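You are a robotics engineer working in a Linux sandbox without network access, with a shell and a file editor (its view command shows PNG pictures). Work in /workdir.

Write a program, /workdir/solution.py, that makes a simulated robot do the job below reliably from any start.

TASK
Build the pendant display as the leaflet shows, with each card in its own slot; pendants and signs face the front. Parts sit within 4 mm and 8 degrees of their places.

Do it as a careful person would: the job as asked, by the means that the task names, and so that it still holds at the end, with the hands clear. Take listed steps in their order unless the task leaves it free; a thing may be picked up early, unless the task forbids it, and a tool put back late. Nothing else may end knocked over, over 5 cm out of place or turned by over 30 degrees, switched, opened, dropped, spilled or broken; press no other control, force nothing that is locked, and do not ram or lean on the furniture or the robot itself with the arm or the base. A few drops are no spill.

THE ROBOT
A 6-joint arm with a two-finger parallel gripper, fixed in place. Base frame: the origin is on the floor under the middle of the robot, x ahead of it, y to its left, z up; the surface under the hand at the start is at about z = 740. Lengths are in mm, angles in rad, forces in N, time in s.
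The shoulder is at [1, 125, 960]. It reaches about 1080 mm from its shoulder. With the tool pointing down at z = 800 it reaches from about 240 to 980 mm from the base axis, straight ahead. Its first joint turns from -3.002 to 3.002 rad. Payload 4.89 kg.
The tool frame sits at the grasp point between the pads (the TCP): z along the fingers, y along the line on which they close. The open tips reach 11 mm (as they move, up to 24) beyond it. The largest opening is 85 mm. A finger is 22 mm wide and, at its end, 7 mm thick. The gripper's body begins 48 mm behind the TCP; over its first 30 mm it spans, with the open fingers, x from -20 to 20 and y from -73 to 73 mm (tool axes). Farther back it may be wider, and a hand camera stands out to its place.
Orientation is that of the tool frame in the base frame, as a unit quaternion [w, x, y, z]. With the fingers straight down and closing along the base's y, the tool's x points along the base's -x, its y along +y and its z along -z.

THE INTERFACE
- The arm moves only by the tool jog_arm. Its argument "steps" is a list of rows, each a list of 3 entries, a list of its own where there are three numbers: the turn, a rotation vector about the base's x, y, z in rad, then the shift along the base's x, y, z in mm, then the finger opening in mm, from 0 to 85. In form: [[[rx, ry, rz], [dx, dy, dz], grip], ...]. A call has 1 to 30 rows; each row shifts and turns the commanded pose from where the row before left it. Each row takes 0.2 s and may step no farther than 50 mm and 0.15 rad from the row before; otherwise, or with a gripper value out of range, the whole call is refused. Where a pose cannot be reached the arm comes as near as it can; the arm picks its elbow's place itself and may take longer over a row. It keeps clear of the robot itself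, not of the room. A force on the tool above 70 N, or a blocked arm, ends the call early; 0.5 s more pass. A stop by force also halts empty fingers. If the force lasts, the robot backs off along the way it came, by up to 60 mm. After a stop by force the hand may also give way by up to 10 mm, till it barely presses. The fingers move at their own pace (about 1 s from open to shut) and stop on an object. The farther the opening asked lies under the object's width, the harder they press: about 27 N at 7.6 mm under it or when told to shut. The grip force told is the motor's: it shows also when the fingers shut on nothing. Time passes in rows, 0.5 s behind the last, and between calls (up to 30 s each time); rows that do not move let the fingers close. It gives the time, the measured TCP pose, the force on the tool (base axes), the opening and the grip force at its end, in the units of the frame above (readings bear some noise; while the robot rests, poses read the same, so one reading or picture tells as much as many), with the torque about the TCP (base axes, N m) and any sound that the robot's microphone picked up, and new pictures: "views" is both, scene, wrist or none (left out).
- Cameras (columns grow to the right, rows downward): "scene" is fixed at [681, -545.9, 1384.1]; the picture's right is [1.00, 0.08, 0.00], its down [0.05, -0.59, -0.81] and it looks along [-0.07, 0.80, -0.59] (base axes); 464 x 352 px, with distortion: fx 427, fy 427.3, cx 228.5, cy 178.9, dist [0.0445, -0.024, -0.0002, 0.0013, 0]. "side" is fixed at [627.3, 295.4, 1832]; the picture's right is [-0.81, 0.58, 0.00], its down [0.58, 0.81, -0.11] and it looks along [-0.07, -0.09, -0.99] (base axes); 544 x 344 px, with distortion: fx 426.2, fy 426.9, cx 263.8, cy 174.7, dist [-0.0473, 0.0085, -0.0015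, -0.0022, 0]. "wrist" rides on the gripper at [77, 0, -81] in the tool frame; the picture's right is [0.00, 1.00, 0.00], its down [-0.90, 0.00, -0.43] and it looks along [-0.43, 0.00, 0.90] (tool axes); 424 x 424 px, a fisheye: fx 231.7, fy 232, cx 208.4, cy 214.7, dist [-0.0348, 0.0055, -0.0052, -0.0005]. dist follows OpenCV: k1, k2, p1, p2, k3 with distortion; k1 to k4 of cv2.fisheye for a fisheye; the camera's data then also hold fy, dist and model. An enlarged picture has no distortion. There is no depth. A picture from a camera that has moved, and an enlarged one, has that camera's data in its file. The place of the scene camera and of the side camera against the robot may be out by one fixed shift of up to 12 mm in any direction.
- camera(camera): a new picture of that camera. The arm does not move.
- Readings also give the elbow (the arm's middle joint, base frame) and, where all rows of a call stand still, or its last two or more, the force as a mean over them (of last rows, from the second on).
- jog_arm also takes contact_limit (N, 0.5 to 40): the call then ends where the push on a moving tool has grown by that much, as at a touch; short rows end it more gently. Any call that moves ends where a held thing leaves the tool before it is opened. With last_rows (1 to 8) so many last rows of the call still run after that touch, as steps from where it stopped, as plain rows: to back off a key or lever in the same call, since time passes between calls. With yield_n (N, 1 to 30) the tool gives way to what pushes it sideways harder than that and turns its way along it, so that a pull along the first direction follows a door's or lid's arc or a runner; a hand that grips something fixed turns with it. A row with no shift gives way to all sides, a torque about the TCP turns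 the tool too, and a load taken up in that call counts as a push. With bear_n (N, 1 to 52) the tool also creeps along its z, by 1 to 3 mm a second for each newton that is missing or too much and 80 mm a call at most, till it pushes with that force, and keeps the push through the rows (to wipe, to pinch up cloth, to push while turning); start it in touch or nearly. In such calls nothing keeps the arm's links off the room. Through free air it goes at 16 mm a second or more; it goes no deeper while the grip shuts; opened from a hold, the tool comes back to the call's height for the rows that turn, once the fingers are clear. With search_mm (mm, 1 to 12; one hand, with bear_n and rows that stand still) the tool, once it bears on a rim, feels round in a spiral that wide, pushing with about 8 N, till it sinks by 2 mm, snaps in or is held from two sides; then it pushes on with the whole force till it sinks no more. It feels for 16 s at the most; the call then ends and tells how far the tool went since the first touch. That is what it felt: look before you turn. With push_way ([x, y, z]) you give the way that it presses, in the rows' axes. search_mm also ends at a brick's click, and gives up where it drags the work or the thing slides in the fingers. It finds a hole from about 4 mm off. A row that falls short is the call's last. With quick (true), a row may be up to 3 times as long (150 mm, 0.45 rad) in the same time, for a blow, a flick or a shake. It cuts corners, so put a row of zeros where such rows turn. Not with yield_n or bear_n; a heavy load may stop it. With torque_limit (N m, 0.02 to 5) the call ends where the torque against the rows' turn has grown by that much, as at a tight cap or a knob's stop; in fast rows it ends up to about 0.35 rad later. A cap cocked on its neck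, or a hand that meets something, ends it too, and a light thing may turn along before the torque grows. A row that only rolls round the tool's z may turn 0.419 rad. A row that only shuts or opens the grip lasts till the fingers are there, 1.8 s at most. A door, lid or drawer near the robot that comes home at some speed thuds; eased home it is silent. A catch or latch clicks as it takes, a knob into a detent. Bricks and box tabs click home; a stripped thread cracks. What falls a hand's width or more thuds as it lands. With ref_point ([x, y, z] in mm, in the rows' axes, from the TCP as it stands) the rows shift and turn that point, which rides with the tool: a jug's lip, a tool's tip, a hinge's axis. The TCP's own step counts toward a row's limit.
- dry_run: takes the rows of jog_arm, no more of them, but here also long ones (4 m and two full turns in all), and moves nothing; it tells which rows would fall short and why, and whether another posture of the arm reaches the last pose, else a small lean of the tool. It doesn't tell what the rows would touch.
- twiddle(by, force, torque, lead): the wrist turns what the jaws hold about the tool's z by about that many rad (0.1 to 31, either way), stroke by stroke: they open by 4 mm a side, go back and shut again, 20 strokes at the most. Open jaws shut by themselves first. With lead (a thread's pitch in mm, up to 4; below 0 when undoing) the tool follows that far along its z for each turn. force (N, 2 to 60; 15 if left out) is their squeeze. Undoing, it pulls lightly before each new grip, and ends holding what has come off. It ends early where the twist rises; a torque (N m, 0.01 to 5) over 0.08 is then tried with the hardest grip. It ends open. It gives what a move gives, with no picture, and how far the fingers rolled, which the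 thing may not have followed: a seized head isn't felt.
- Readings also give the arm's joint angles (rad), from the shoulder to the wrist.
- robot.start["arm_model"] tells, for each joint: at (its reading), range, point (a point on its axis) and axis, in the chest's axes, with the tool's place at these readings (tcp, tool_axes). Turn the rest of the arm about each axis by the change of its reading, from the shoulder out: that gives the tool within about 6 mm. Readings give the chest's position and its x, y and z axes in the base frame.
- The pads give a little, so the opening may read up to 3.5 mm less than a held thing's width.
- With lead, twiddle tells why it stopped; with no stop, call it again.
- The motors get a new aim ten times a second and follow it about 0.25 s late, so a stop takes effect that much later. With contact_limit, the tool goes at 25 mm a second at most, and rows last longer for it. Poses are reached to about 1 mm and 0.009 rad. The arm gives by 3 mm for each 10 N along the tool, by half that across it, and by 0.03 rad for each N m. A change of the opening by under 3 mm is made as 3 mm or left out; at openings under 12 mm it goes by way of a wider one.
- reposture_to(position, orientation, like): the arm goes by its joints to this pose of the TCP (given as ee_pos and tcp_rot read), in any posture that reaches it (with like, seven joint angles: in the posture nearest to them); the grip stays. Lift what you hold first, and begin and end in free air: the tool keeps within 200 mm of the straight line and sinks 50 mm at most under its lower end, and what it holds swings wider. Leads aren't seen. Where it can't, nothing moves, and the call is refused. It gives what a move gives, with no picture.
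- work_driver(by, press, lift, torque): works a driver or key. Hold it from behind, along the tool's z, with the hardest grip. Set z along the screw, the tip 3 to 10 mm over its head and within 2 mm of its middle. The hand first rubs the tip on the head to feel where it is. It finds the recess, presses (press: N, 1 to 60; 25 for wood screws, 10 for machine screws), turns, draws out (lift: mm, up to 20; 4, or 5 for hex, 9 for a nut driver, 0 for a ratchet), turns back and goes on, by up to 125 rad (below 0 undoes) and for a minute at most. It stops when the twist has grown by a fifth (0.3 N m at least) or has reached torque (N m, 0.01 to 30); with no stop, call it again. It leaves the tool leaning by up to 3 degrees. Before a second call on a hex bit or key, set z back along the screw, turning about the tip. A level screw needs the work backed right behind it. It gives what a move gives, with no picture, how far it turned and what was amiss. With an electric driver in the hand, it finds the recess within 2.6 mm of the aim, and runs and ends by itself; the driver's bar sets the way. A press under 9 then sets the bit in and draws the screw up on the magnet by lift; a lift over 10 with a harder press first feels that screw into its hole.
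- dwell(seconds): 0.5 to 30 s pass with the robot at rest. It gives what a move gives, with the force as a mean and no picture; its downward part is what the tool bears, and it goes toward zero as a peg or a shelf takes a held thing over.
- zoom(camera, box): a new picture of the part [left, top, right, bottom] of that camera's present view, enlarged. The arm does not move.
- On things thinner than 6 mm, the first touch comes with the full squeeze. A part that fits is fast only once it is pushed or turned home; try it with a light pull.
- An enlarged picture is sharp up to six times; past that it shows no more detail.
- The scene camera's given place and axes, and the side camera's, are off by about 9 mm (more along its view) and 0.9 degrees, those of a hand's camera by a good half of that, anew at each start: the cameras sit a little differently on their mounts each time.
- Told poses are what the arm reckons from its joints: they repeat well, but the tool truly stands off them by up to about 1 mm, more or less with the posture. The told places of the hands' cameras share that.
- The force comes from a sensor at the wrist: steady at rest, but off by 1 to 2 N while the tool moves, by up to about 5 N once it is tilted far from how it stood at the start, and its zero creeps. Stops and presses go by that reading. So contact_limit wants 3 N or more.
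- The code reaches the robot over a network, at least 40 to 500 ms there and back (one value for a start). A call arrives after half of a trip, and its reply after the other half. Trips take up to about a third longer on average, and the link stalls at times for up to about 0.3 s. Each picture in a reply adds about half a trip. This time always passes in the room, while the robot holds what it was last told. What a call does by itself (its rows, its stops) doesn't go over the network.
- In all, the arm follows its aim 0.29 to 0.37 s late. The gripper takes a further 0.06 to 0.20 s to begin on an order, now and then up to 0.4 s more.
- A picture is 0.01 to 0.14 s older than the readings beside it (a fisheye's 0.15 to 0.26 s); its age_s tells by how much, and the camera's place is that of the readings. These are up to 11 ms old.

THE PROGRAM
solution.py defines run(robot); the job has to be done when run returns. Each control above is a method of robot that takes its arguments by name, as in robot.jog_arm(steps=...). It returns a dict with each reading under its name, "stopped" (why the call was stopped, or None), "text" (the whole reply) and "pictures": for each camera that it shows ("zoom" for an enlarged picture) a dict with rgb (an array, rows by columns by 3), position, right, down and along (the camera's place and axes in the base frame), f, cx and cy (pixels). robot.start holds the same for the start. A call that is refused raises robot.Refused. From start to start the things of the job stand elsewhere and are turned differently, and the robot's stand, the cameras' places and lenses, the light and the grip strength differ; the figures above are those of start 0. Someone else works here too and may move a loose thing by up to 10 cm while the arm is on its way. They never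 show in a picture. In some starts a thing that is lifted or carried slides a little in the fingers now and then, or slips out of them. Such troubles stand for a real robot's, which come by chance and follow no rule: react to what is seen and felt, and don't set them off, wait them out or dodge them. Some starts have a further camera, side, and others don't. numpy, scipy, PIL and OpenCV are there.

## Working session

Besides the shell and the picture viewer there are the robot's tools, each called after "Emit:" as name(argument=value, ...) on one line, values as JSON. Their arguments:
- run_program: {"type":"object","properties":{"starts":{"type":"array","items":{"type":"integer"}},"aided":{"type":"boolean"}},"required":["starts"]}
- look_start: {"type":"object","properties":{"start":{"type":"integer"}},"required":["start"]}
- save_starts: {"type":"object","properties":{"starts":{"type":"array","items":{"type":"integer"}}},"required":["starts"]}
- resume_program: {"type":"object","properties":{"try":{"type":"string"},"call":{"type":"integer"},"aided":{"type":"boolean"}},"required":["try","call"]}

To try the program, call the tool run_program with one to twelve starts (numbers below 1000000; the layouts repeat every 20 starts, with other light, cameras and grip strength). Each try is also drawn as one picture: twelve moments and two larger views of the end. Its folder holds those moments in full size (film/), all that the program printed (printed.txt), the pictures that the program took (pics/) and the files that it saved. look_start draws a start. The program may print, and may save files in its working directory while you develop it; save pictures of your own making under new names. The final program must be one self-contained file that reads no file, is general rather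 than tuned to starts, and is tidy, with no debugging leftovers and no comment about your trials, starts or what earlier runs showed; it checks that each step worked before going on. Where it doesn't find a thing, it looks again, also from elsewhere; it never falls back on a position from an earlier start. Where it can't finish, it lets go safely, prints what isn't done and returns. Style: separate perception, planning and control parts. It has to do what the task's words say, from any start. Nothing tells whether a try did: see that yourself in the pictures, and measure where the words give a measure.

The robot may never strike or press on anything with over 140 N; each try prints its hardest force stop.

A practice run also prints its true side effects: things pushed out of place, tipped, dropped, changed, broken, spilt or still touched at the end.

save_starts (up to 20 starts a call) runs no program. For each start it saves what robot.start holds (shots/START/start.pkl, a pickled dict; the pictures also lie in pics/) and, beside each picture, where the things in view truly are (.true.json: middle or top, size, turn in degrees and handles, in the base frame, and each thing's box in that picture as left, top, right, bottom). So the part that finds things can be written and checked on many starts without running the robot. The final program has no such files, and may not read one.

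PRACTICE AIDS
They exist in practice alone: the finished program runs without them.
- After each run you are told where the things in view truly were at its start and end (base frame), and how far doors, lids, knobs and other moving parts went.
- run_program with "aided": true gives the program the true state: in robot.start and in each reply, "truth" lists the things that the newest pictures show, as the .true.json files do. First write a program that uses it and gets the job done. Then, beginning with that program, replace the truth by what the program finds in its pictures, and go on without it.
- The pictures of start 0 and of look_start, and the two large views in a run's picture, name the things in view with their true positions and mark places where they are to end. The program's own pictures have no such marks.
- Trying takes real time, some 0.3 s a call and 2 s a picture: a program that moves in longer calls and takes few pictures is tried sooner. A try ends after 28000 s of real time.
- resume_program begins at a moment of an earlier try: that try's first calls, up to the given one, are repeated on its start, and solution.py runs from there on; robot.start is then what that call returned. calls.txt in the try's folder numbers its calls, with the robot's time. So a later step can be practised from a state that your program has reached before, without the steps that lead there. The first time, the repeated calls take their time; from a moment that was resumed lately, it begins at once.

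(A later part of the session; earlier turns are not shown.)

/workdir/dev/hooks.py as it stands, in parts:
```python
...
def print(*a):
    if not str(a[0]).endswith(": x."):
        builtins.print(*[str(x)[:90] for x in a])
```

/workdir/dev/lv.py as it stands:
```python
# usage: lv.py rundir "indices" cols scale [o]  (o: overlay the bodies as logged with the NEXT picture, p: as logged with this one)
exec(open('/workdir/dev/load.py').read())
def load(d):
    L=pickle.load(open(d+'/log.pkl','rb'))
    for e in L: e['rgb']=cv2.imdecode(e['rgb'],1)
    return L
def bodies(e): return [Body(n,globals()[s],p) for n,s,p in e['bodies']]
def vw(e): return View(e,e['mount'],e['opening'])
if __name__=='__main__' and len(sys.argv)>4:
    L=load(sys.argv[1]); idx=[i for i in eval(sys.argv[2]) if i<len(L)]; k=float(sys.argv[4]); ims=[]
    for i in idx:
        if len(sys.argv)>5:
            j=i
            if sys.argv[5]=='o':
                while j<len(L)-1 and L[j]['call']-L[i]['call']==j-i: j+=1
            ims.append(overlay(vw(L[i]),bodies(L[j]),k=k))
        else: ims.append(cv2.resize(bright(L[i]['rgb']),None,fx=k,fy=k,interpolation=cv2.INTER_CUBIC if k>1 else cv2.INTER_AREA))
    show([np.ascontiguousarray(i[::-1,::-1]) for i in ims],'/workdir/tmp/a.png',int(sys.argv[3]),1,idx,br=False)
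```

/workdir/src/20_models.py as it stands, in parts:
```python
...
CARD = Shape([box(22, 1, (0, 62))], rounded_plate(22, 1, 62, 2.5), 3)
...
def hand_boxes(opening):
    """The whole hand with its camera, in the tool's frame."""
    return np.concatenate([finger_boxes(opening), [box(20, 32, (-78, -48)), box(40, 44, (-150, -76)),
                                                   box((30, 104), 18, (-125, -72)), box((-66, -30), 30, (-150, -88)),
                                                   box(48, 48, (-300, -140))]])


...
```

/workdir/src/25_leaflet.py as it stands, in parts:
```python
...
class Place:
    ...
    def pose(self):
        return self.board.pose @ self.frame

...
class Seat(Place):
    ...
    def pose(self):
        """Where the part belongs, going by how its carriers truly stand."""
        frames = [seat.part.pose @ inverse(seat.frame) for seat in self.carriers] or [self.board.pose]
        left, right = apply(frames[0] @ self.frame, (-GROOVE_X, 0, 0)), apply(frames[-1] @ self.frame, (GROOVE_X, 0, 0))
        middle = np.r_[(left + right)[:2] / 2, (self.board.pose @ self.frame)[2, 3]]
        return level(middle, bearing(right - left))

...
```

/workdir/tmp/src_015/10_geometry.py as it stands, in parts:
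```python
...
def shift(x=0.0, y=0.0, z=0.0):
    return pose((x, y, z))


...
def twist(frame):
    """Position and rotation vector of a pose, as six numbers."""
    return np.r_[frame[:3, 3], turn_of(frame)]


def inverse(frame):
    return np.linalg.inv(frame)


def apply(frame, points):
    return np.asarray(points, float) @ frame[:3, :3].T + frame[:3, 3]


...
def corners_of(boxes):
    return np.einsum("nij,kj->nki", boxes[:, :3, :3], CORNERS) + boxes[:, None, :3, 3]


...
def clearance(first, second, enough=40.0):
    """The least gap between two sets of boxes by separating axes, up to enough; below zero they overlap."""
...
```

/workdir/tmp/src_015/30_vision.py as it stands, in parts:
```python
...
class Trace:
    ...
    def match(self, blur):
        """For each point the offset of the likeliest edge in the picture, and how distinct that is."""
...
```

```bash
cd /workdir; sed -n '560,592p' runs/016_start2/notes.txt | cut -c1-200; echo; sed -n '1060,1080p' runs/016_start2/notes.txt | cut -c1-200; echo; sed -n '598,615p' runs/016_start5/notes.txt | cut -c1-200; echo; sed -n '1200,1222p' runs/016_start15/notes.txt | cut -c1-200
```

```text
[849|297] down (0, -4.5) True [ 0.002 -4.154 17.149  0.    -0.003  0.001] 17.2 [ 1.9 -0.3  1.3]
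[851|297] STOP stopped in row 8: the force on the tool changed by as much [ 1.6 -0.4  1.1]
[851|297] down (0, 0) True [ 0.447  0.379 17.273 -0.005 -0.002  0.002] 17.3 [ 1.6 -0.4  1.1]
[853|297] STOP stopped in row 8: the force on the tool changed by as much [ 1.7 -0.2  0.6]
[853|297] down (-1.5, 0) True [-1.401  0.151 17.325  0.001  0.     0.002] 17.3 [ 1.7 -0.2  0.6]
[855|297] STOP stopped in row 8: the force on the tool changed by as much [ 1.6 -0.4  1.1]
[855|297] down (1.5, 0) True [ 1.791  0.079 17.324 -0.002 -0.001  0.002] 17.3 [ 1.6 -0.4  1.1]
[857|297] STOP stopped in row 8: the force on the tool changed by as much [ 1.5 -0.5  1.2]
[857|297] down (0, 1.3) True [ 0.157  1.737 17.098 -0.006 -0.002  0.003] 17.1 [ 1.5 -0.5  1.2]
[859|297] STOP stopped in row 8: the force on the tool changed by as much [ 1.6 -0.4  0.8]
[859|297] down (0, -1.3) True [ 0.497 -1.166 17.406 -0.002 -0.     0.003] 17.4 [ 1.6 -0.4  0.8]
[861|297] STOP stopped in row 7: the force on the tool changed by as much [2.  0.  1.3]
[861|297] down (-3, 0) True [-3.233 -0.037 17.258 -0.004  0.001  0.003] 17.3 [2.  0.  1.3]
[863|297] STOP stopped in row 8: the force on the tool changed by as much [ 2.  -0.1  1.3]
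[863|297] down (3, 0) True [ 2.665 -0.224 17.064 -0.004 -0.001  0.001] 17.1 [ 2.  -0.1  1.3]
[865|297] STOP stopped in row 8: the force on the tool changed by as much [2.  0.2 1.2]
[865|297] down (-1.5, 1.3) True [-1.152  1.477 17.154 -0.004 -0.001  0.001] 17.2 [2.  0.2 1.2]
[867|297] STOP stopped in row 8: the force on the tool changed by as much [1.8 0.4 1.1]
[867|297] down (1.5, -1.3) True [ 1.462 -1.425 17.058 -0.004 -0.001  0.001] 17.1 [1.8 0.4 1.1]
[869|297] STOP stopped in row 8: the force on the tool changed by as much [1.5 0.3 1.2]
[869|297] down (1.5, 1.3) True [ 1.578  1.372 17.077 -0.004  0.001  0.003] 17.1 [1.5 0.3 1.2]
[871|297] STOP stopped in row 8: the force on the tool changed by as much [2.  0.  1.4]
[871|297] down (-1.5, -1.3) True [-1.715 -1.714 17.222 -0.003  0.002  0.002] 17.2 [2.  0.  1.4]
[873|297] STOP stopped in row 8: the force on the tool changed by as much [1.7 0.2 0.9]
[873|297] down (-4.5, 0) True [-4.401 -0.721 17.314 -0.003  0.002  0.002] 17.3 [1.7 0.2 0.9]
[875|297] STOP stopped in row 8: the force on the tool changed by as much [1.8 0.  1.1]
[875|297] down (4.5, 0) True [ 4.385  0.121 17.273 -0.004  0.002  0.005] 17.3 [1.8 0.  1.1]
[877|297] STOP stopped in row 8: the force on the tool changed by as much [1.7 0.2 1.7]
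[877|297] down (-6, 0) True [-6.048 -0.005 17.107 -0.003 -0.001 -0.002] 17.1 [1.7 0.2 1.7]
[879|297] STOP stopped in row 8: the force on the tool changed by as much [ 2.1 -0.3  1.2]
[879|297] down (6, 0) True [ 5.574  0.159 17.132 -0.002  0.001 -0.003] 17.1 [ 2.1 -0.3  1.2]
[879|297] TROUBLE the teal bar card does not go into its place
[885|299] base 0.71 [ 0.325 -0.478 -0.06  -0.    -0.    -0.   ]

[1490|461] STOP stopped in row 11: the force on the tool changed by as muc [ 1.1 -0.4  2. ]
[1490|461] down (0, 0) True [ 0.397  0.049 12.825 -0.007  0.002 -0.002] 12.8 [ 1.1 -0.4  2. ]
[1492|461] STOP stopped in row 12: the force on the tool changed by as muc [ 1.1 -0.7  3.1]
[1492|461] down (-1.5, 0) True [-1.314 -0.153 12.82  -0.002  0.002 -0.003] 12.8 [ 1.1 -0.7  3.1]
[1494|461] STOP stopped in row 11: the force on the tool changed by as muc [ 1.7 -0.1  2.4]
[1494|461] down (1.5, 0) True [ 1.86   0.234 12.806 -0.006  0.001 -0.003] 12.8 [ 1.7 -0.1  2.4]
[1496|461] STOP stopped in row 11: the force on the tool changed by as muc [ 1.4 -0.4  2.4]
[1496|461] down (0, 1.3) True [ 0.766  0.806 12.636 -0.008  0.001 -0.004] 12.6 [ 1.4 -0.4  2.4]
[1498|461] STOP stopped in row 12: the force on the tool changed by as muc [ 1.3 -0.8  2. ]
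[1498|461] down (0, -1.3) True [ 0.103 -0.982 12.842 -0.008  0.003 -0.001] 12.8 [ 1.3 -0.8  2. ]
[1500|461] STOP stopped in row 12: the force on the tool changed by as muc [ 1.5 -0.4  2.7]
[1500|461] down (-3, 0) True [-2.92  -0.349 12.679 -0.001 -0.003 -0.01 ] 12.7 [ 1.5 -0.4  2.7]
[1502|461] STOP stopped in row 12: the force on the tool changed by as muc [ 1.1 -0.3  2.1]
[1502|461] down (3, 0) True [ 2.865  0.111 12.799 -0.006 -0.001 -0.005] 12.8 [ 1.1 -0.3  2.1]
[1504|461] STOP stopped in row 11: the force on the tool changed by as muc [ 0.9 -0.7  2.1]
[1504|461] down (-1.5, 1.3) True [-0.828  1.049 12.754 -0.009 -0.001 -0.004] 12.8 [ 0.9 -0.7  2.1]
[1506|461] STOP stopped in row 12: the force on the tool changed by as muc [ 1.  -1.   2.1]
[1506|461] down (1.5, -1.3) True [ 1.357 -1.248 12.702 -0.006  0.001 -0.003] 12.7 [ 1.  -1.   2.1]
[1508|461] STOP stopped in row 12: the force on the tool changed by as muc [ 0.8 -0.6  1.6]
[1508|461] down (1.5, 1.3) True [ 1.838  2.133 11.655  0.001 -0.004 -0.002] 11.6 [ 0.8 -0.6  1.6]
[1510|461] STOP stopped in row 12: the force on the tool changed by as muc [ 1.4 -0.6  2.1]

[892|283] down (0, 0) True [-0.492 -0.396 10.531  0.     0.007 -0.004] 10.5 [-0.3 -3.8 -0.6]
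[894|283] STOP stopped in row 13: the force on the tool changed by as muc [-1.2 -3.7 -0.7]
[894|283] down (-1.5, 0) True [-1.768 -0.122 10.335  0.     0.007 -0.004] 10.3 [-1.2 -3.7 -0.7]
[896|283] STOP stopped in row 12: the force on the tool changed by as muc [ 0.  -3.8 -0.9]
[896|283] down (1.5, 0) True [ 1.127 -0.55  10.407  0.001  0.005 -0.003] 10.4 [ 0.  -3.8 -0.9]
[898|283] STOP stopped in row 12: the force on the tool changed by as muc [-0.4 -4.1 -1.4]
[898|283] down (0, 1.3) True [-0.445  0.729 10.285 -0.003  0.007 -0.003] 10.3 [-0.4 -4.1 -1.4]
[900|283] STOP stopped in row 12: the force on the tool changed by as muc [-0.5 -4.1 -0.6]
[900|283] down (0, -1.3) True [ 0.063 -1.409 10.686  0.003  0.002 -0.005] 10.7 [-0.5 -4.1 -0.6]
[902|283] STOP stopped in row 12: the force on the tool changed by as muc [ 0.2 -3.6 -1.3]
[902|283] down (-3, 0) True [-2.921 -0.128 10.664 -0.001  0.004 -0.003] 10.7 [ 0.2 -3.6 -1.3]
[904|283] STOP stopped in row 13: the force on the tool changed by as muc [ 0.3 -3.6 -0.9]
[904|283] down (3, 0) True [ 3.019 -0.231 10.544 -0.001  0.004 -0.003] 10.6 [ 0.3 -3.6 -0.9]
[906|283] STOP stopped in row 12: the force on the tool changed by as muc [-0.6 -3.6 -0.7]
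[906|283] down (-1.5, 1.3) True [-1.514  0.73  10.358 -0.001  0.004 -0.003] 10.4 [-0.6 -3.6 -0.7]
[908|283] STOP stopped in row 12: the force on the tool changed by as muc [ 0.  -3.7 -0.4]
[908|283] down (1.5, -1.3) True [ 1.26  -1.586 10.452 -0.001  0.004 -0.003] 10.5 [ 0.  -3.7 -0.4]
[910|283] STOP stopped in row 13: the force on the tool changed by as muc [ 0.7 -3.4 -1.7]

[1730|559] down (0, 0) True [-0.205  0.096 16.831  0.003  0.001 -0.001] 16.8 [ 0.2 -0.9 -1.4]
[1732|559] STOP stopped in row 8: the force on the tool changed by as much [ 0.4 -0.3 -1.4]
[1732|559] down (0, -4.5) True [-0.357 -4.485 16.934  0.004  0.002  0.002] 16.9 [ 0.4 -0.3 -1.4]
[1734|559] STOP stopped in row 8: the force on the tool changed by as much [ 0.4 -1.4 -1.5]
[1734|559] down (0, 0) True [-0.134  0.025 16.831  0.003  0.001 -0.001] 16.8 [ 0.4 -1.4 -1.5]
[1736|559] STOP stopped in row 8: the force on the tool changed by as much [ 0.4 -0.7 -1.8]
[1736|559] down (-1.5, 0) True [-1.351  0.464 16.939  0.004  0.002  0.002] 16.9 [ 0.4 -0.7 -1.8]
[1738|559] STOP stopped in row 8: the force on the tool changed by as much [ 0.  -1.  -1.1]
[1738|559] down (1.5, 0) True [ 0.998  0.168 17.028  0.003  0.001 -0.001] 17.0 [ 0.  -1.  -1.1]
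[1740|559] STOP stopped in row 8: the force on the tool changed by as much [ 0.8 -1.1 -1.6]
[1740|559] down (0, 1.3) True [-0.514  1.672 17.263  0.005  0.001 -0.001] 17.3 [ 0.8 -1.1 -1.6]
[1742|559] STOP stopped in row 8: the force on the tool changed by as much [ 0.  -0.9 -1.5]
[1742|559] down (0, -1.3) True [-0.541 -0.852 16.891  0.006  0.002  0.001] 16.9 [ 0.  -0.9 -1.5]
[1744|559] STOP stopped in row 8: the force on the tool changed by as much [ 0.  -0.7 -1.3]
[1744|559] down (-3, 0) True [-3.001  0.36  16.966 -0.001 -0.001  0.001] 17.0 [ 0.  -0.7 -1.3]
[1746|559] STOP stopped in row 8: the force on the tool changed by as much [ 0.3 -0.7 -1.1]
[1746|559] down (3, 0) True [ 2.572 -0.054 16.975  0.001 -0.     0.   ] 17.0 [ 0.3 -0.7 -1.1]
[1748|559] STOP stopped in row 8: the force on the tool changed by as much [-0.1 -0.9 -1.7]
[1748|559] down (-1.5, 1.3) True [-1.329  1.42  16.775  0.005 -0.     0.001] 16.8 [-0.1 -0.9 -1.7]
[1750|559] STOP stopped in row 8: the force on the tool changed by as much [ 0.2 -0.5 -1.2]
[1750|559] down (1.5, -1.3) True [ 0.81  -1.057 16.821  0.003  0.001  0.001] 16.8 [ 0.2 -0.5 -1.2]
[1752|559] STOP stopped in row 8: the force on the tool changed by as much [ 0.3 -0.9 -1.3]
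[1752|559] down (1.5, 1.3) True [ 0.875  1.132 16.843  0.004  0.001  0.004] 16.8 [ 0.3 -0.9 -1.3]
```

```bash
cd /workdir; cat > tmp/t60.py <<'EOF'
exec(open('/workdir/dev/lv.py').read().split("if __name__")[0])
def note(*a): pass
for d,i,h in eval(sys.argv[1]):
    L=load('runs/'+d); e=L[i]; v=vw(e); B=bodies(e)
    held=[x for x in B if x.name==e['held']][0]
    tool=shift(z=-(23-h))@v.tool
    H=tool@hand_boxes(e['opening'])
    print(d,i,'lean',np.degrees(np.arccos(-tool[2,2])).round(), 'cam up' if tool[2,0]>0 else 'cam down', e['opening'], twist(e['grasp']))
    r=[(round(clearance(H[k:k+1],b.boxes),1),k,b.name) for k in range(len(H)) for b in B if b is not held]
    print(sorted(r)[:5])
    for g,k,n in sorted(r)[:2]:
        b=[x for x in B if x.name==n][0]
        print('  ',n,apply(inverse(tool),apply(b.pose,[(-22,0,62),(22,0,62)])).round(1).tolist())
EOF
python3 tmp/t60.py "[('016_start2',297,17.2),('016_start2',461,12.8),('016_start5',283,10.5),('016_start15',559,16.9)]"; grep -n "MOVE" runs/016_start2/notes.txt | sed -n '18,24p' | cut -c1-220
```

```text
016_start2 297 lean 65.0 cam down 44.1 [-0.084 24.19  58.015  1.509  1.553 -1.004]
[(np.float64(21.3), 10, 'nameplate'), (np.float64(28.7), 6, 'nameplate'), (np.float64(28.9), 7, 'nameplate'), (np.float64(29.0), 8, 'nameplate'), (np.float64(31.6), 3, 'side')]
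   nameplate [[14.2, -50.7, -22.6], [15.3, -94.6, -21.0]]
   nameplate [[14.2, -50.7, -22.6], [15.3, -94.6, -21.0]]
016_start2 461 lean 62.0 cam up 44.1 [-0.184 20.825 45.504  1.568 -1.539  0.923]
[(np.float64(6.5), 13, 'white diamond card'), (np.float64(19.2), 12, 'white diamond card'), (np.float64(20.0), 9, 'white diamond card'), (np.float64(20.1), 11, 'white diamond card'), (np.float64(20.5), 15, 'white diamond card')]
   white diamond card [[-33.0, -94.5, -76.1], [-33.7, -50.6, -74.8]]
   white diamond card [[-33.0, -94.5, -76.1], [-33.7, -50.6, -74.8]]
016_start5 283 lean 29.0 cam up 44.0 [-0.07  14.593 48.96   1.945 -1.932  0.504]
[(np.float64(9.2), 10, 'teal round card'), (np.float64(9.8), 4, 'teal round card'), (np.float64(16.8), 9, 'white diamond card'), (np.float64(17.7), 6, 'teal round card'), (np.float64(17.7), 7, 'teal round card')]
   teal round card [[-30.1, 21.1, -18.5], [-29.6, -22.9, -18.2]]
   teal round card [[-30.1, 21.1, -18.5], [-29.6, -22.9, -18.2]]
016_start15 559 lean 64.0 cam down 44.0 [ -0.056 -20.655  55.58   -1.533   1.523   0.95 ]
[(np.float64(18.0), 10, 'nameplate'), (np.float64(26.5), 6, 'nameplate'), (np.float64(26.6), 7, 'nameplate'), (np.float64(26.6), 8, 'nameplate'), (np.float64(27.5), 9, 'nameplate')]
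   nameplate [[11.3, -49.6, -25.7], [11.7, -93.6, -25.2]]
   nameplate [[11.3, -49.6, -25.7], [11.7, -93.6, -25.2]]
382:[605|224] MOVE black round card black round card 0.2 Seat [30. 41. 80.  0.  0.  0.] [-0.     0.    74.124  0.     3.142  0.   ] 2.0 0.0
405:[628|231] MOVE black bar card black bar card 0.1 Seat [90. 41. 80.  0.  0.  0.] [-0.     0.    74.124  0.     3.142  0.   ] 2.0 0.0
421:[657|243] MOVE black bar card black bar card 2.3 Place [ 21.92  -21.92   19.      0.729  -1.76   -1.76 ] [ 0.    21.682 34.     1.209  1.209 -1.209] 44 0.0
438:[682|249] MOVE black bar card black bar card 20.2 Place [  0.    -62.      4.      0.      0.      3.142] [ 0.    23.051 49.473  1.76  -1.76   0.729] 44 0.0
457:[707|255] MOVE black bar card black bar card 0.2 Seat [90. 41. 80.  0.  0.  0.] [-0.     0.    74.124  0.     3.142  0.   ] 2.0 0.0
485:[736|261] MOVE teal bar card teal bar card 0.1 Seat [-90.   5.  58.   0.   0.   0.] [-0.     0.    74.124  0.     3.142  0.   ] 2.0 0.0
504:[770|275] MOVE teal bar card teal bar card 4.3 Place [31.    -0.    19.     1.209 -1.209 -1.209] [ 0.    18.136 31.     1.571 -0.    -0.   ] 62 0.0
```

```bash
cd /workdir; python3 dev/lv.py runs/016_start5 "[277,281,282,283,284,285,288,289]" 4 0.85 p; sed -n '585,597p' runs/016_start5/notes.txt | cut -c1-200
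```

```text
[881|281] held 0.63 [-2.584 -0.068  0.676  0.006 -0.163 -0.003]
[881|281] miss 1.56 [-1.107  0.913  1.435  0.008 -0.005  0.008]
[883|282] rack 0.79 [-0.309  0.297 -0.026  0.    -0.     0.002]
[883|282] held 0.67 [-2.173 -0.     1.35  -0.004  0.019  0.005]
[883|282] miss 4.5 [-0.079 -5.938  2.242 -0.186  0.001 -0.015]
[885|283] rack 0.76 [ 0.642 -0.119  0.025  0.     0.    -0.005]
[885|283] held 0.73 [-2.257  0.015  2.001 -0.002 -0.168  0.005]
[885|283] miss 4.38 [-0.604  5.487 -1.29   0.186  0.001  0.006]
[888|283] STOP stopped in row 12: the force on the tool changed by as muc [-0.5 -3.4 -1. ]
[888|283] down (0, 0) True [-0.422 -0.325 10.631  0.     0.007 -0.004] 10.6 [-0.5 -3.4 -1. ]
[890|283] STOP stopped in row 12: the force on the tool changed by as muc [-1.  -3.6 -1.2]
[890|283] down (0, -4.5) True [ 0.244 -4.775 10.734  0.     0.007 -0.004] 10.7 [-1.  -3.6 -1.2]
[892|283] STOP stopped in row 12: the force on the tool changed by as muc [-0.3 -3.8 -0.6]
```

View /workdir/tmp/a.png

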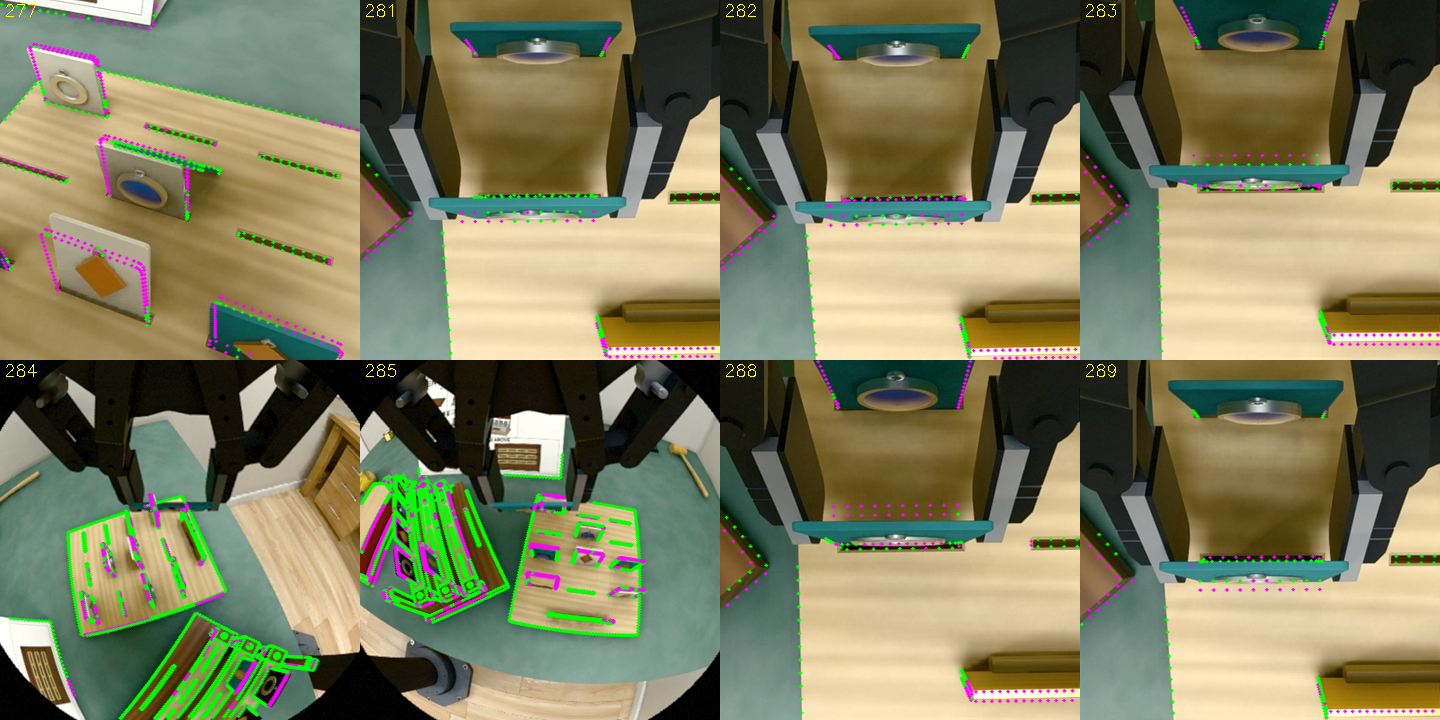

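```bash
cd /workdir; cat > tmp/t61.py <<'EOF'
import sys,re
for d in sys.argv[1:]:
    on=False; line=''
    for l in open(d+'/notes.txt'):
        m=re.match(r'\[(\d+)\|(\d+)\] (\S+) ?(.*)',l)
        if not m: continue
        k,r=m[3],m[4]; f=[float(x) for x in re.findall(r'-?\d+\.\d*(?:e-?\d+)?',r)]
        if k=='MOVE':
            if line: print(line)
            line=''; w=float(r.split()[-2]); on=w>20 and 'card' in r
            if on:
                import numpy as np, cv2
                R=cv2.Rodrigues(np.array(f[10:13]))[0]
                cam=R@np.array([77,0,-82])+np.array(f[7:10])-np.array([0,0,31])
                line='%s %s w%d z%.0f sq%.2f'%(d[-7:],m[2],w,f[3],abs(cam[1])/np.linalg.norm(cam))
        elif on and k=='held': line+=' h%.2f(%.0f,%.0f,%.2f)'%(f[0],f[1],f[3],f[5])
        elif on and k=='down' and r.startswith('(0, 0)'): line+=' D%.1f'%f[6]
        elif on and k=='TROUBLE': line+=' T'
    if line: print(line)
EOF
python3 tmp/t61.py runs/016* | cut -c1-230
```

```text
start15 207 w58 z146 sq0.99 h0.93(1,1,0.00) h0.92(1,1,0.00) h0.94(1,1,0.00) h0.91(1,2,0.00) D12.8 D12.9
start15 278 w62 z19 sq0.79 h0.71(1,0,-0.03) h0.68(1,0,-0.02) D2.2
start15 284 w44 z4 sq0.18 T
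start15 300 w44 z4 sq0.97 h0.96(-1,1,0.01) h0.90(0,1,-0.05) h0.91(0,1,-0.03) h0.90(0,1,-0.04) D1.3
start15 328 w44 z4 sq0.99 h0.90(1,1,0.01) h0.93(1,1,0.01) h0.93(1,1,0.01) D1.8
start15 354 w44 z19 sq0.63 h0.80(-1,0,0.00) h0.77(0,1,-0.03) D1.2
start15 360 w44 z19 sq0.79 h0.72(1,0,-0.02) h0.87(0,0,-0.00) D1.9
start15 366 w44 z4 sq0.20 T
start15 372 w44 z4 sq0.99 h0.95(-1,1,0.04) T
start15 444 w44 z4 sq0.99 h0.92(-0,1,0.01) h0.92(1,-0,-0.05) D2.1
start15 479 w44 z19 sq0.87 h0.62(1,-1,-0.01) T
start15 492 w44 z4 sq0.99 h0.64(-1,1,0.04) h0.80(-0,1,0.01) h0.80(-0,0,0.02) h0.80(-1,1,0.02) D1.6
start15 553 w44 z4 sq1.00 h0.75(-1,1,0.06) h0.85(-0,1,0.01) h0.74(-2,2,0.07) h0.82(-0,0,0.01) D16.8 D16.8 T T
start15 569 w44 z4 sq0.42 h0.78(-0,-0,-0.00) h0.79(-1,1,-0.03) D-0.3
_start2 76 w62 z19 sq0.68 h0.81(-1,-0,0.01) h0.83(-1,-0,0.01) D3.2
_start2 82 w44 z4 sq0.18 T h0.85(-2,1,-0.02) h0.86(-2,1,-0.00) h0.83(-2,1,-0.01) h0.84(-2,1,-0.01) D14.6 D14.1
_start2 130 w62 z19 sq0.93 T
_start2 146 w62 z19 sq0.06 T
_start2 210 w62 z19 sq0.79 h0.70(0,-0,-0.02) h0.87(-0,-1,0.01) D4.8
_start2 216 w44 z4 sq0.20 h0.90(0,0,-0.00) h0.90(0,0,0.00) h0.82(-2,2,-0.04) h0.90(-0,0,0.00) D-0.7
_start2 243 w44 z19 sq0.81 h0.82(-1,1,0.01) h0.84(-1,1,0.01) D3.3
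_start2 249 w44 z4 sq0.20 h0.90(-1,1,0.00) h0.90(-1,2,0.01) D-0.5
_start2 275 w62 z19 sq0.79 T h0.79(-0,-0,0.02) h0.67(-0,-0,0.01) D1.3
_start2 284 w62 z19 sq0.89 h0.67(0,0,0.01) h0.66(0,0,0.01) D1.1
_start2 290 w44 z4 sq1.00 h0.93(-2,3,0.09) h0.93(-1,2,0.07) h0.92(-1,3,0.09) h0.92(-1,3,0.09) D17.2 D17.3 T h0.91(-2,3,0.09) h0.93(-1,3,0.08) h0.92(-2,3,0.09) D17.6 D17.6 T T
_start2 306 w44 z4 sq1.00 h0.93(-1,2,0.03) h0.79(0,1,0.02) h0.83(-2,2,0.09) h0.69(0,1,-0.02) D16.4 D16.5 T h0.90(-1,1,0.08) h0.77(-3,3,0.14) h0.68(-2,2,0.13) h0.68(0,1,-0.03) D3.6
_start2 345 w44 z19 sq0.81 h0.85(-0,0,0.00) h0.77(0,0,0.00) D1.7
_start2 351 w44 z4 sq0.99 h0.87(-1,1,0.04) h0.93(-1,1,0.02) h0.93(-1,1,0.01) D1.8
_start2 377 w44 z19 sq0.81 h0.85(-0,0,0.00) h0.77(-0,0,0.00) D2.6
_start2 383 w44 z4 sq0.20 h0.70(0,0,-0.01) h0.89(-3,3,0.02) h0.87(-4,4,0.01) D-0.3
_start2 395 w44 z4 sq0.04 T
_start2 400 w44 z4 sq0.92 h0.92(-1,0,0.00) h0.92(-0,0,-0.01) h0.92(-0,0,-0.01) D0.4
_start2 424 w62 z19 sq0.56 h0.75(-1,0,-0.01) h0.84(-0,0,-0.00) D5.9
_start2 430 w44 z4 sq0.20 h0.77(-2,3,-0.00) h0.86(-1,3,-0.00) D-1.1
_start2 455 w44 z4 sq0.42 h0.80(0,-0,0.00) h0.78(-1,1,-0.01) h0.76(-1,-0,-0.04) h0.80(-1,-1,-0.06) D12.7 D12.8 T T T
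_start2 467 w44 z19 sq0.81 h0.69(0,-0,0.00) h0.71(0,-0,0.00) D2.4
_start2 473 w44 z4 sq0.20 h0.78(-0,0,-0.00) h0.87(-0,0,-0.00) D0.1
_start2 497 w44 z19 sq0.79 h0.50(-0,1,-0.05) h0.73(1,-0,0.01) D3.7
_start2 503 w44 z4 sq0.99 h0.77(-0,1,0.01) h0.84(-1,1,0.02) h0.85(-1,1,0.03) D14.2 D2.2
_start5 81 w44 z19 sq0.99 T T T
_start5 91 w44 z19 sq0.44 h0.79(-0,-0,-0.00) h0.78(0,-0,-0.01) D2.9
_start5 97 w44 z19 sq0.79 T
_start5 112 w44 z19 sq0.81 h0.79(-1,1,0.01) h0.80(-1,1,0.01) D1.8
_start5 118 w44 z4 sq0.18 h0.89(0,0,-0.01) h0.91(0,0,-0.01) D0.5
_start5 141 w44 z4 sq0.20 T
_start5 146 w44 z19 sq0.89 T T T
_start5 156 w44 z19 sq0.71 h0.77(1,-1,0.01) h0.73(1,-1,0.01) D2.8
_start5 166 w44 z19 sq0.94 T T T
_start5 176 w44 z4 sq0.92 h0.92(-0,1,-0.01) h0.89(-0,1,-0.03) D1.7
_start5 200 w44 z19 sq0.87 h0.74(0,-0,-0.01) h0.82(0,0,-0.01) D3.1
_start5 206 w44 z4 sq1.00 h0.95(0,1,-0.01) h0.85(1,0,-0.06) h0.83(0,1,-0.03) h0.86(0,1,-0.04) D1.8
_start5 250 w44 z4 sq0.20 h0.90(-1,1,-0.00) h0.89(-1,2,0.00) h0.89(-1,2,0.00) h0.89(-1,2,-0.00) D-1.1
_start5 277 w44 z4 sq0.04 h0.72(-3,2,-0.16) h0.63(-3,1,-0.16) h0.67(-2,1,0.02) h0.73(-2,2,-0.17) D10.6 D10.5 T h0.54(-4,1,-0.20) h0.60(-3,1,0.05) h0.75(1,-3,-0.17) h0.69(-3,0,-0.18) D11.3 D11.8 T T
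_start5 303 w44 z19 sq0.79 h0.72(0,0,-0.01) h0.72(0,0,-0.01) D1.3
_start5 309 w44 z4 sq0.99 h0.88(-1,2,0.02) h0.93(-1,1,0.02) h0.93(-1,1,0.03) D15.8 D15.8
_start5 351 w44 z4 sq0.20 h0.90(-2,3,0.00) h0.87(-3,4,-0.00) h0.89(-3,4,-0.00) D-1.9
_start5 376 w44 z4 sq0.20 T
_start5 382 w44 z4 sq0.99 h0.84(-0,-0,0.01) h0.82(-0,0,-0.01) h0.88(-0,0,-0.01) h0.88(-0,-0,-0.00) D13.4
_start5 407 w44 z4 sq0.20 h0.77(-1,2,-0.00) h0.85(-1,2,0.00) D-0.0
_start5 431 w44 z4 sq0.99 h0.84(-1,1,0.03) h0.85(-1,1,0.01) D15.5 D15.1
_start5 455 w44 z4 sq0.20 h0.67(-4,4,-0.04) h0.77(-3,4,-0.03) D8.0
```

```bash
cd /workdir; cat > tmp/t60.py <<'EOF'
exec(open('/workdir/dev/lv.py').read().split("if __name__")[0])
def note(*a): pass
for d,i,h in eval(sys.argv[1]):
    L=load('runs/'+d); e=L[i]; v=vw(e); B=bodies(L[i+1])
    held=[x for x in B if x.name==e['held']][0]
    rack=[x for x in B if x.name=='rack'][0]
    grasp=L[i+1]['grasp']
    z=apply(v.tool@inverse(grasp),CARD.middle)[2]-(rack.pose[2,3]+4+31)
    tool=shift(z=-(z-h))@v.tool
    H=tool@hand_boxes(e['opening'])
    print(d,i,round(z,1),'lean',np.degrees(np.arccos(-tool[2,2])).round(), 'cam up' if tool[2,0]>0 else 'cam down', e['opening'], 'over table',(corners_of(H)[:,:,2].min(1)-rack.pose[2,3]).round()[12:])
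    r=[(round(clearance(H[k:k+1],b.boxes),1),k,b.name) for k in range(len(H)) for b in B if b is not held]
    print(sorted(r)[:3])
EOF
python3 tmp/t60.py "[('016_start2',297,17.2),('016_start2',302,17.6),('016_start2',313,16.4),('016_start2',461,12.8),('016_start5',283,10.5),('016_start5',289,11.3),('016_start15',559,16.9)]"; python3 dev/lv.py runs/016_start2 "[294,297,313,458,461]" 5 0.8 p
```

```text
016_start2 297 22.6 lean 65.0 cam down 44.1 over table [ 80.  73.  15. 142.  93.]
[(np.float64(21.7), 10, 'nameplate'), (np.float64(29.0), 6, 'nameplate'), (np.float64(29.2), 7, 'nameplate')]
016_start2 302 23.4 lean 65.0 cam down 44.1 over table [ 81.  74.  16. 143.  94.]
[(np.float64(22.1), 10, 'nameplate'), (np.float64(29.4), 6, 'nameplate'), (np.float64(29.5), 7, 'nameplate')]
016_start2 313 23.6 lean 65.0 cam down 44.1 over table [ 81.  74.  14. 143.  93.]
[(np.float64(19.2), 7, 'white bar card'), (np.float64(20.3), 4, 'nameplate'), (np.float64(21.0), 10, 'nameplate')]
016_start2 461 23.4 lean 62.0 cam up 44.1 over table [ 66.  61. 122.  44.  84.]
[(np.float64(6.5), 13, 'white diamond card'), (np.float64(19.1), 12, 'white diamond card'), (np.float64(19.8), 9, 'white diamond card')]
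016_start5 283 20.9 lean 29.0 cam up 44.0 over table [ 98. 112. 143. 110. 164.]
[(np.float64(10.3), 10, 'teal round card'), (np.float64(11.2), 4, 'teal round card'), (np.float64(17.8), 9, 'white diamond card')]
016_start5 289 17.5 lean 40.0 cam up 44.0 over table [ 87.  95. 137.  88. 139.]
[(np.float64(3.4), 10, 'teal round card'), (np.float64(3.9), 4, 'teal round card'), (np.float64(10.7), 9, 'white diamond card')]Traceback (most recent call last):
  File "/workdir/tmp/t60.py", line 5, in <module>
    held=[x for x in B if x.name==e['held']][0]
         ~~~~~~~~~~~~~~~~~~~~~~~~~~~~~~~~~~~^^^
IndexError: list index out of range
```

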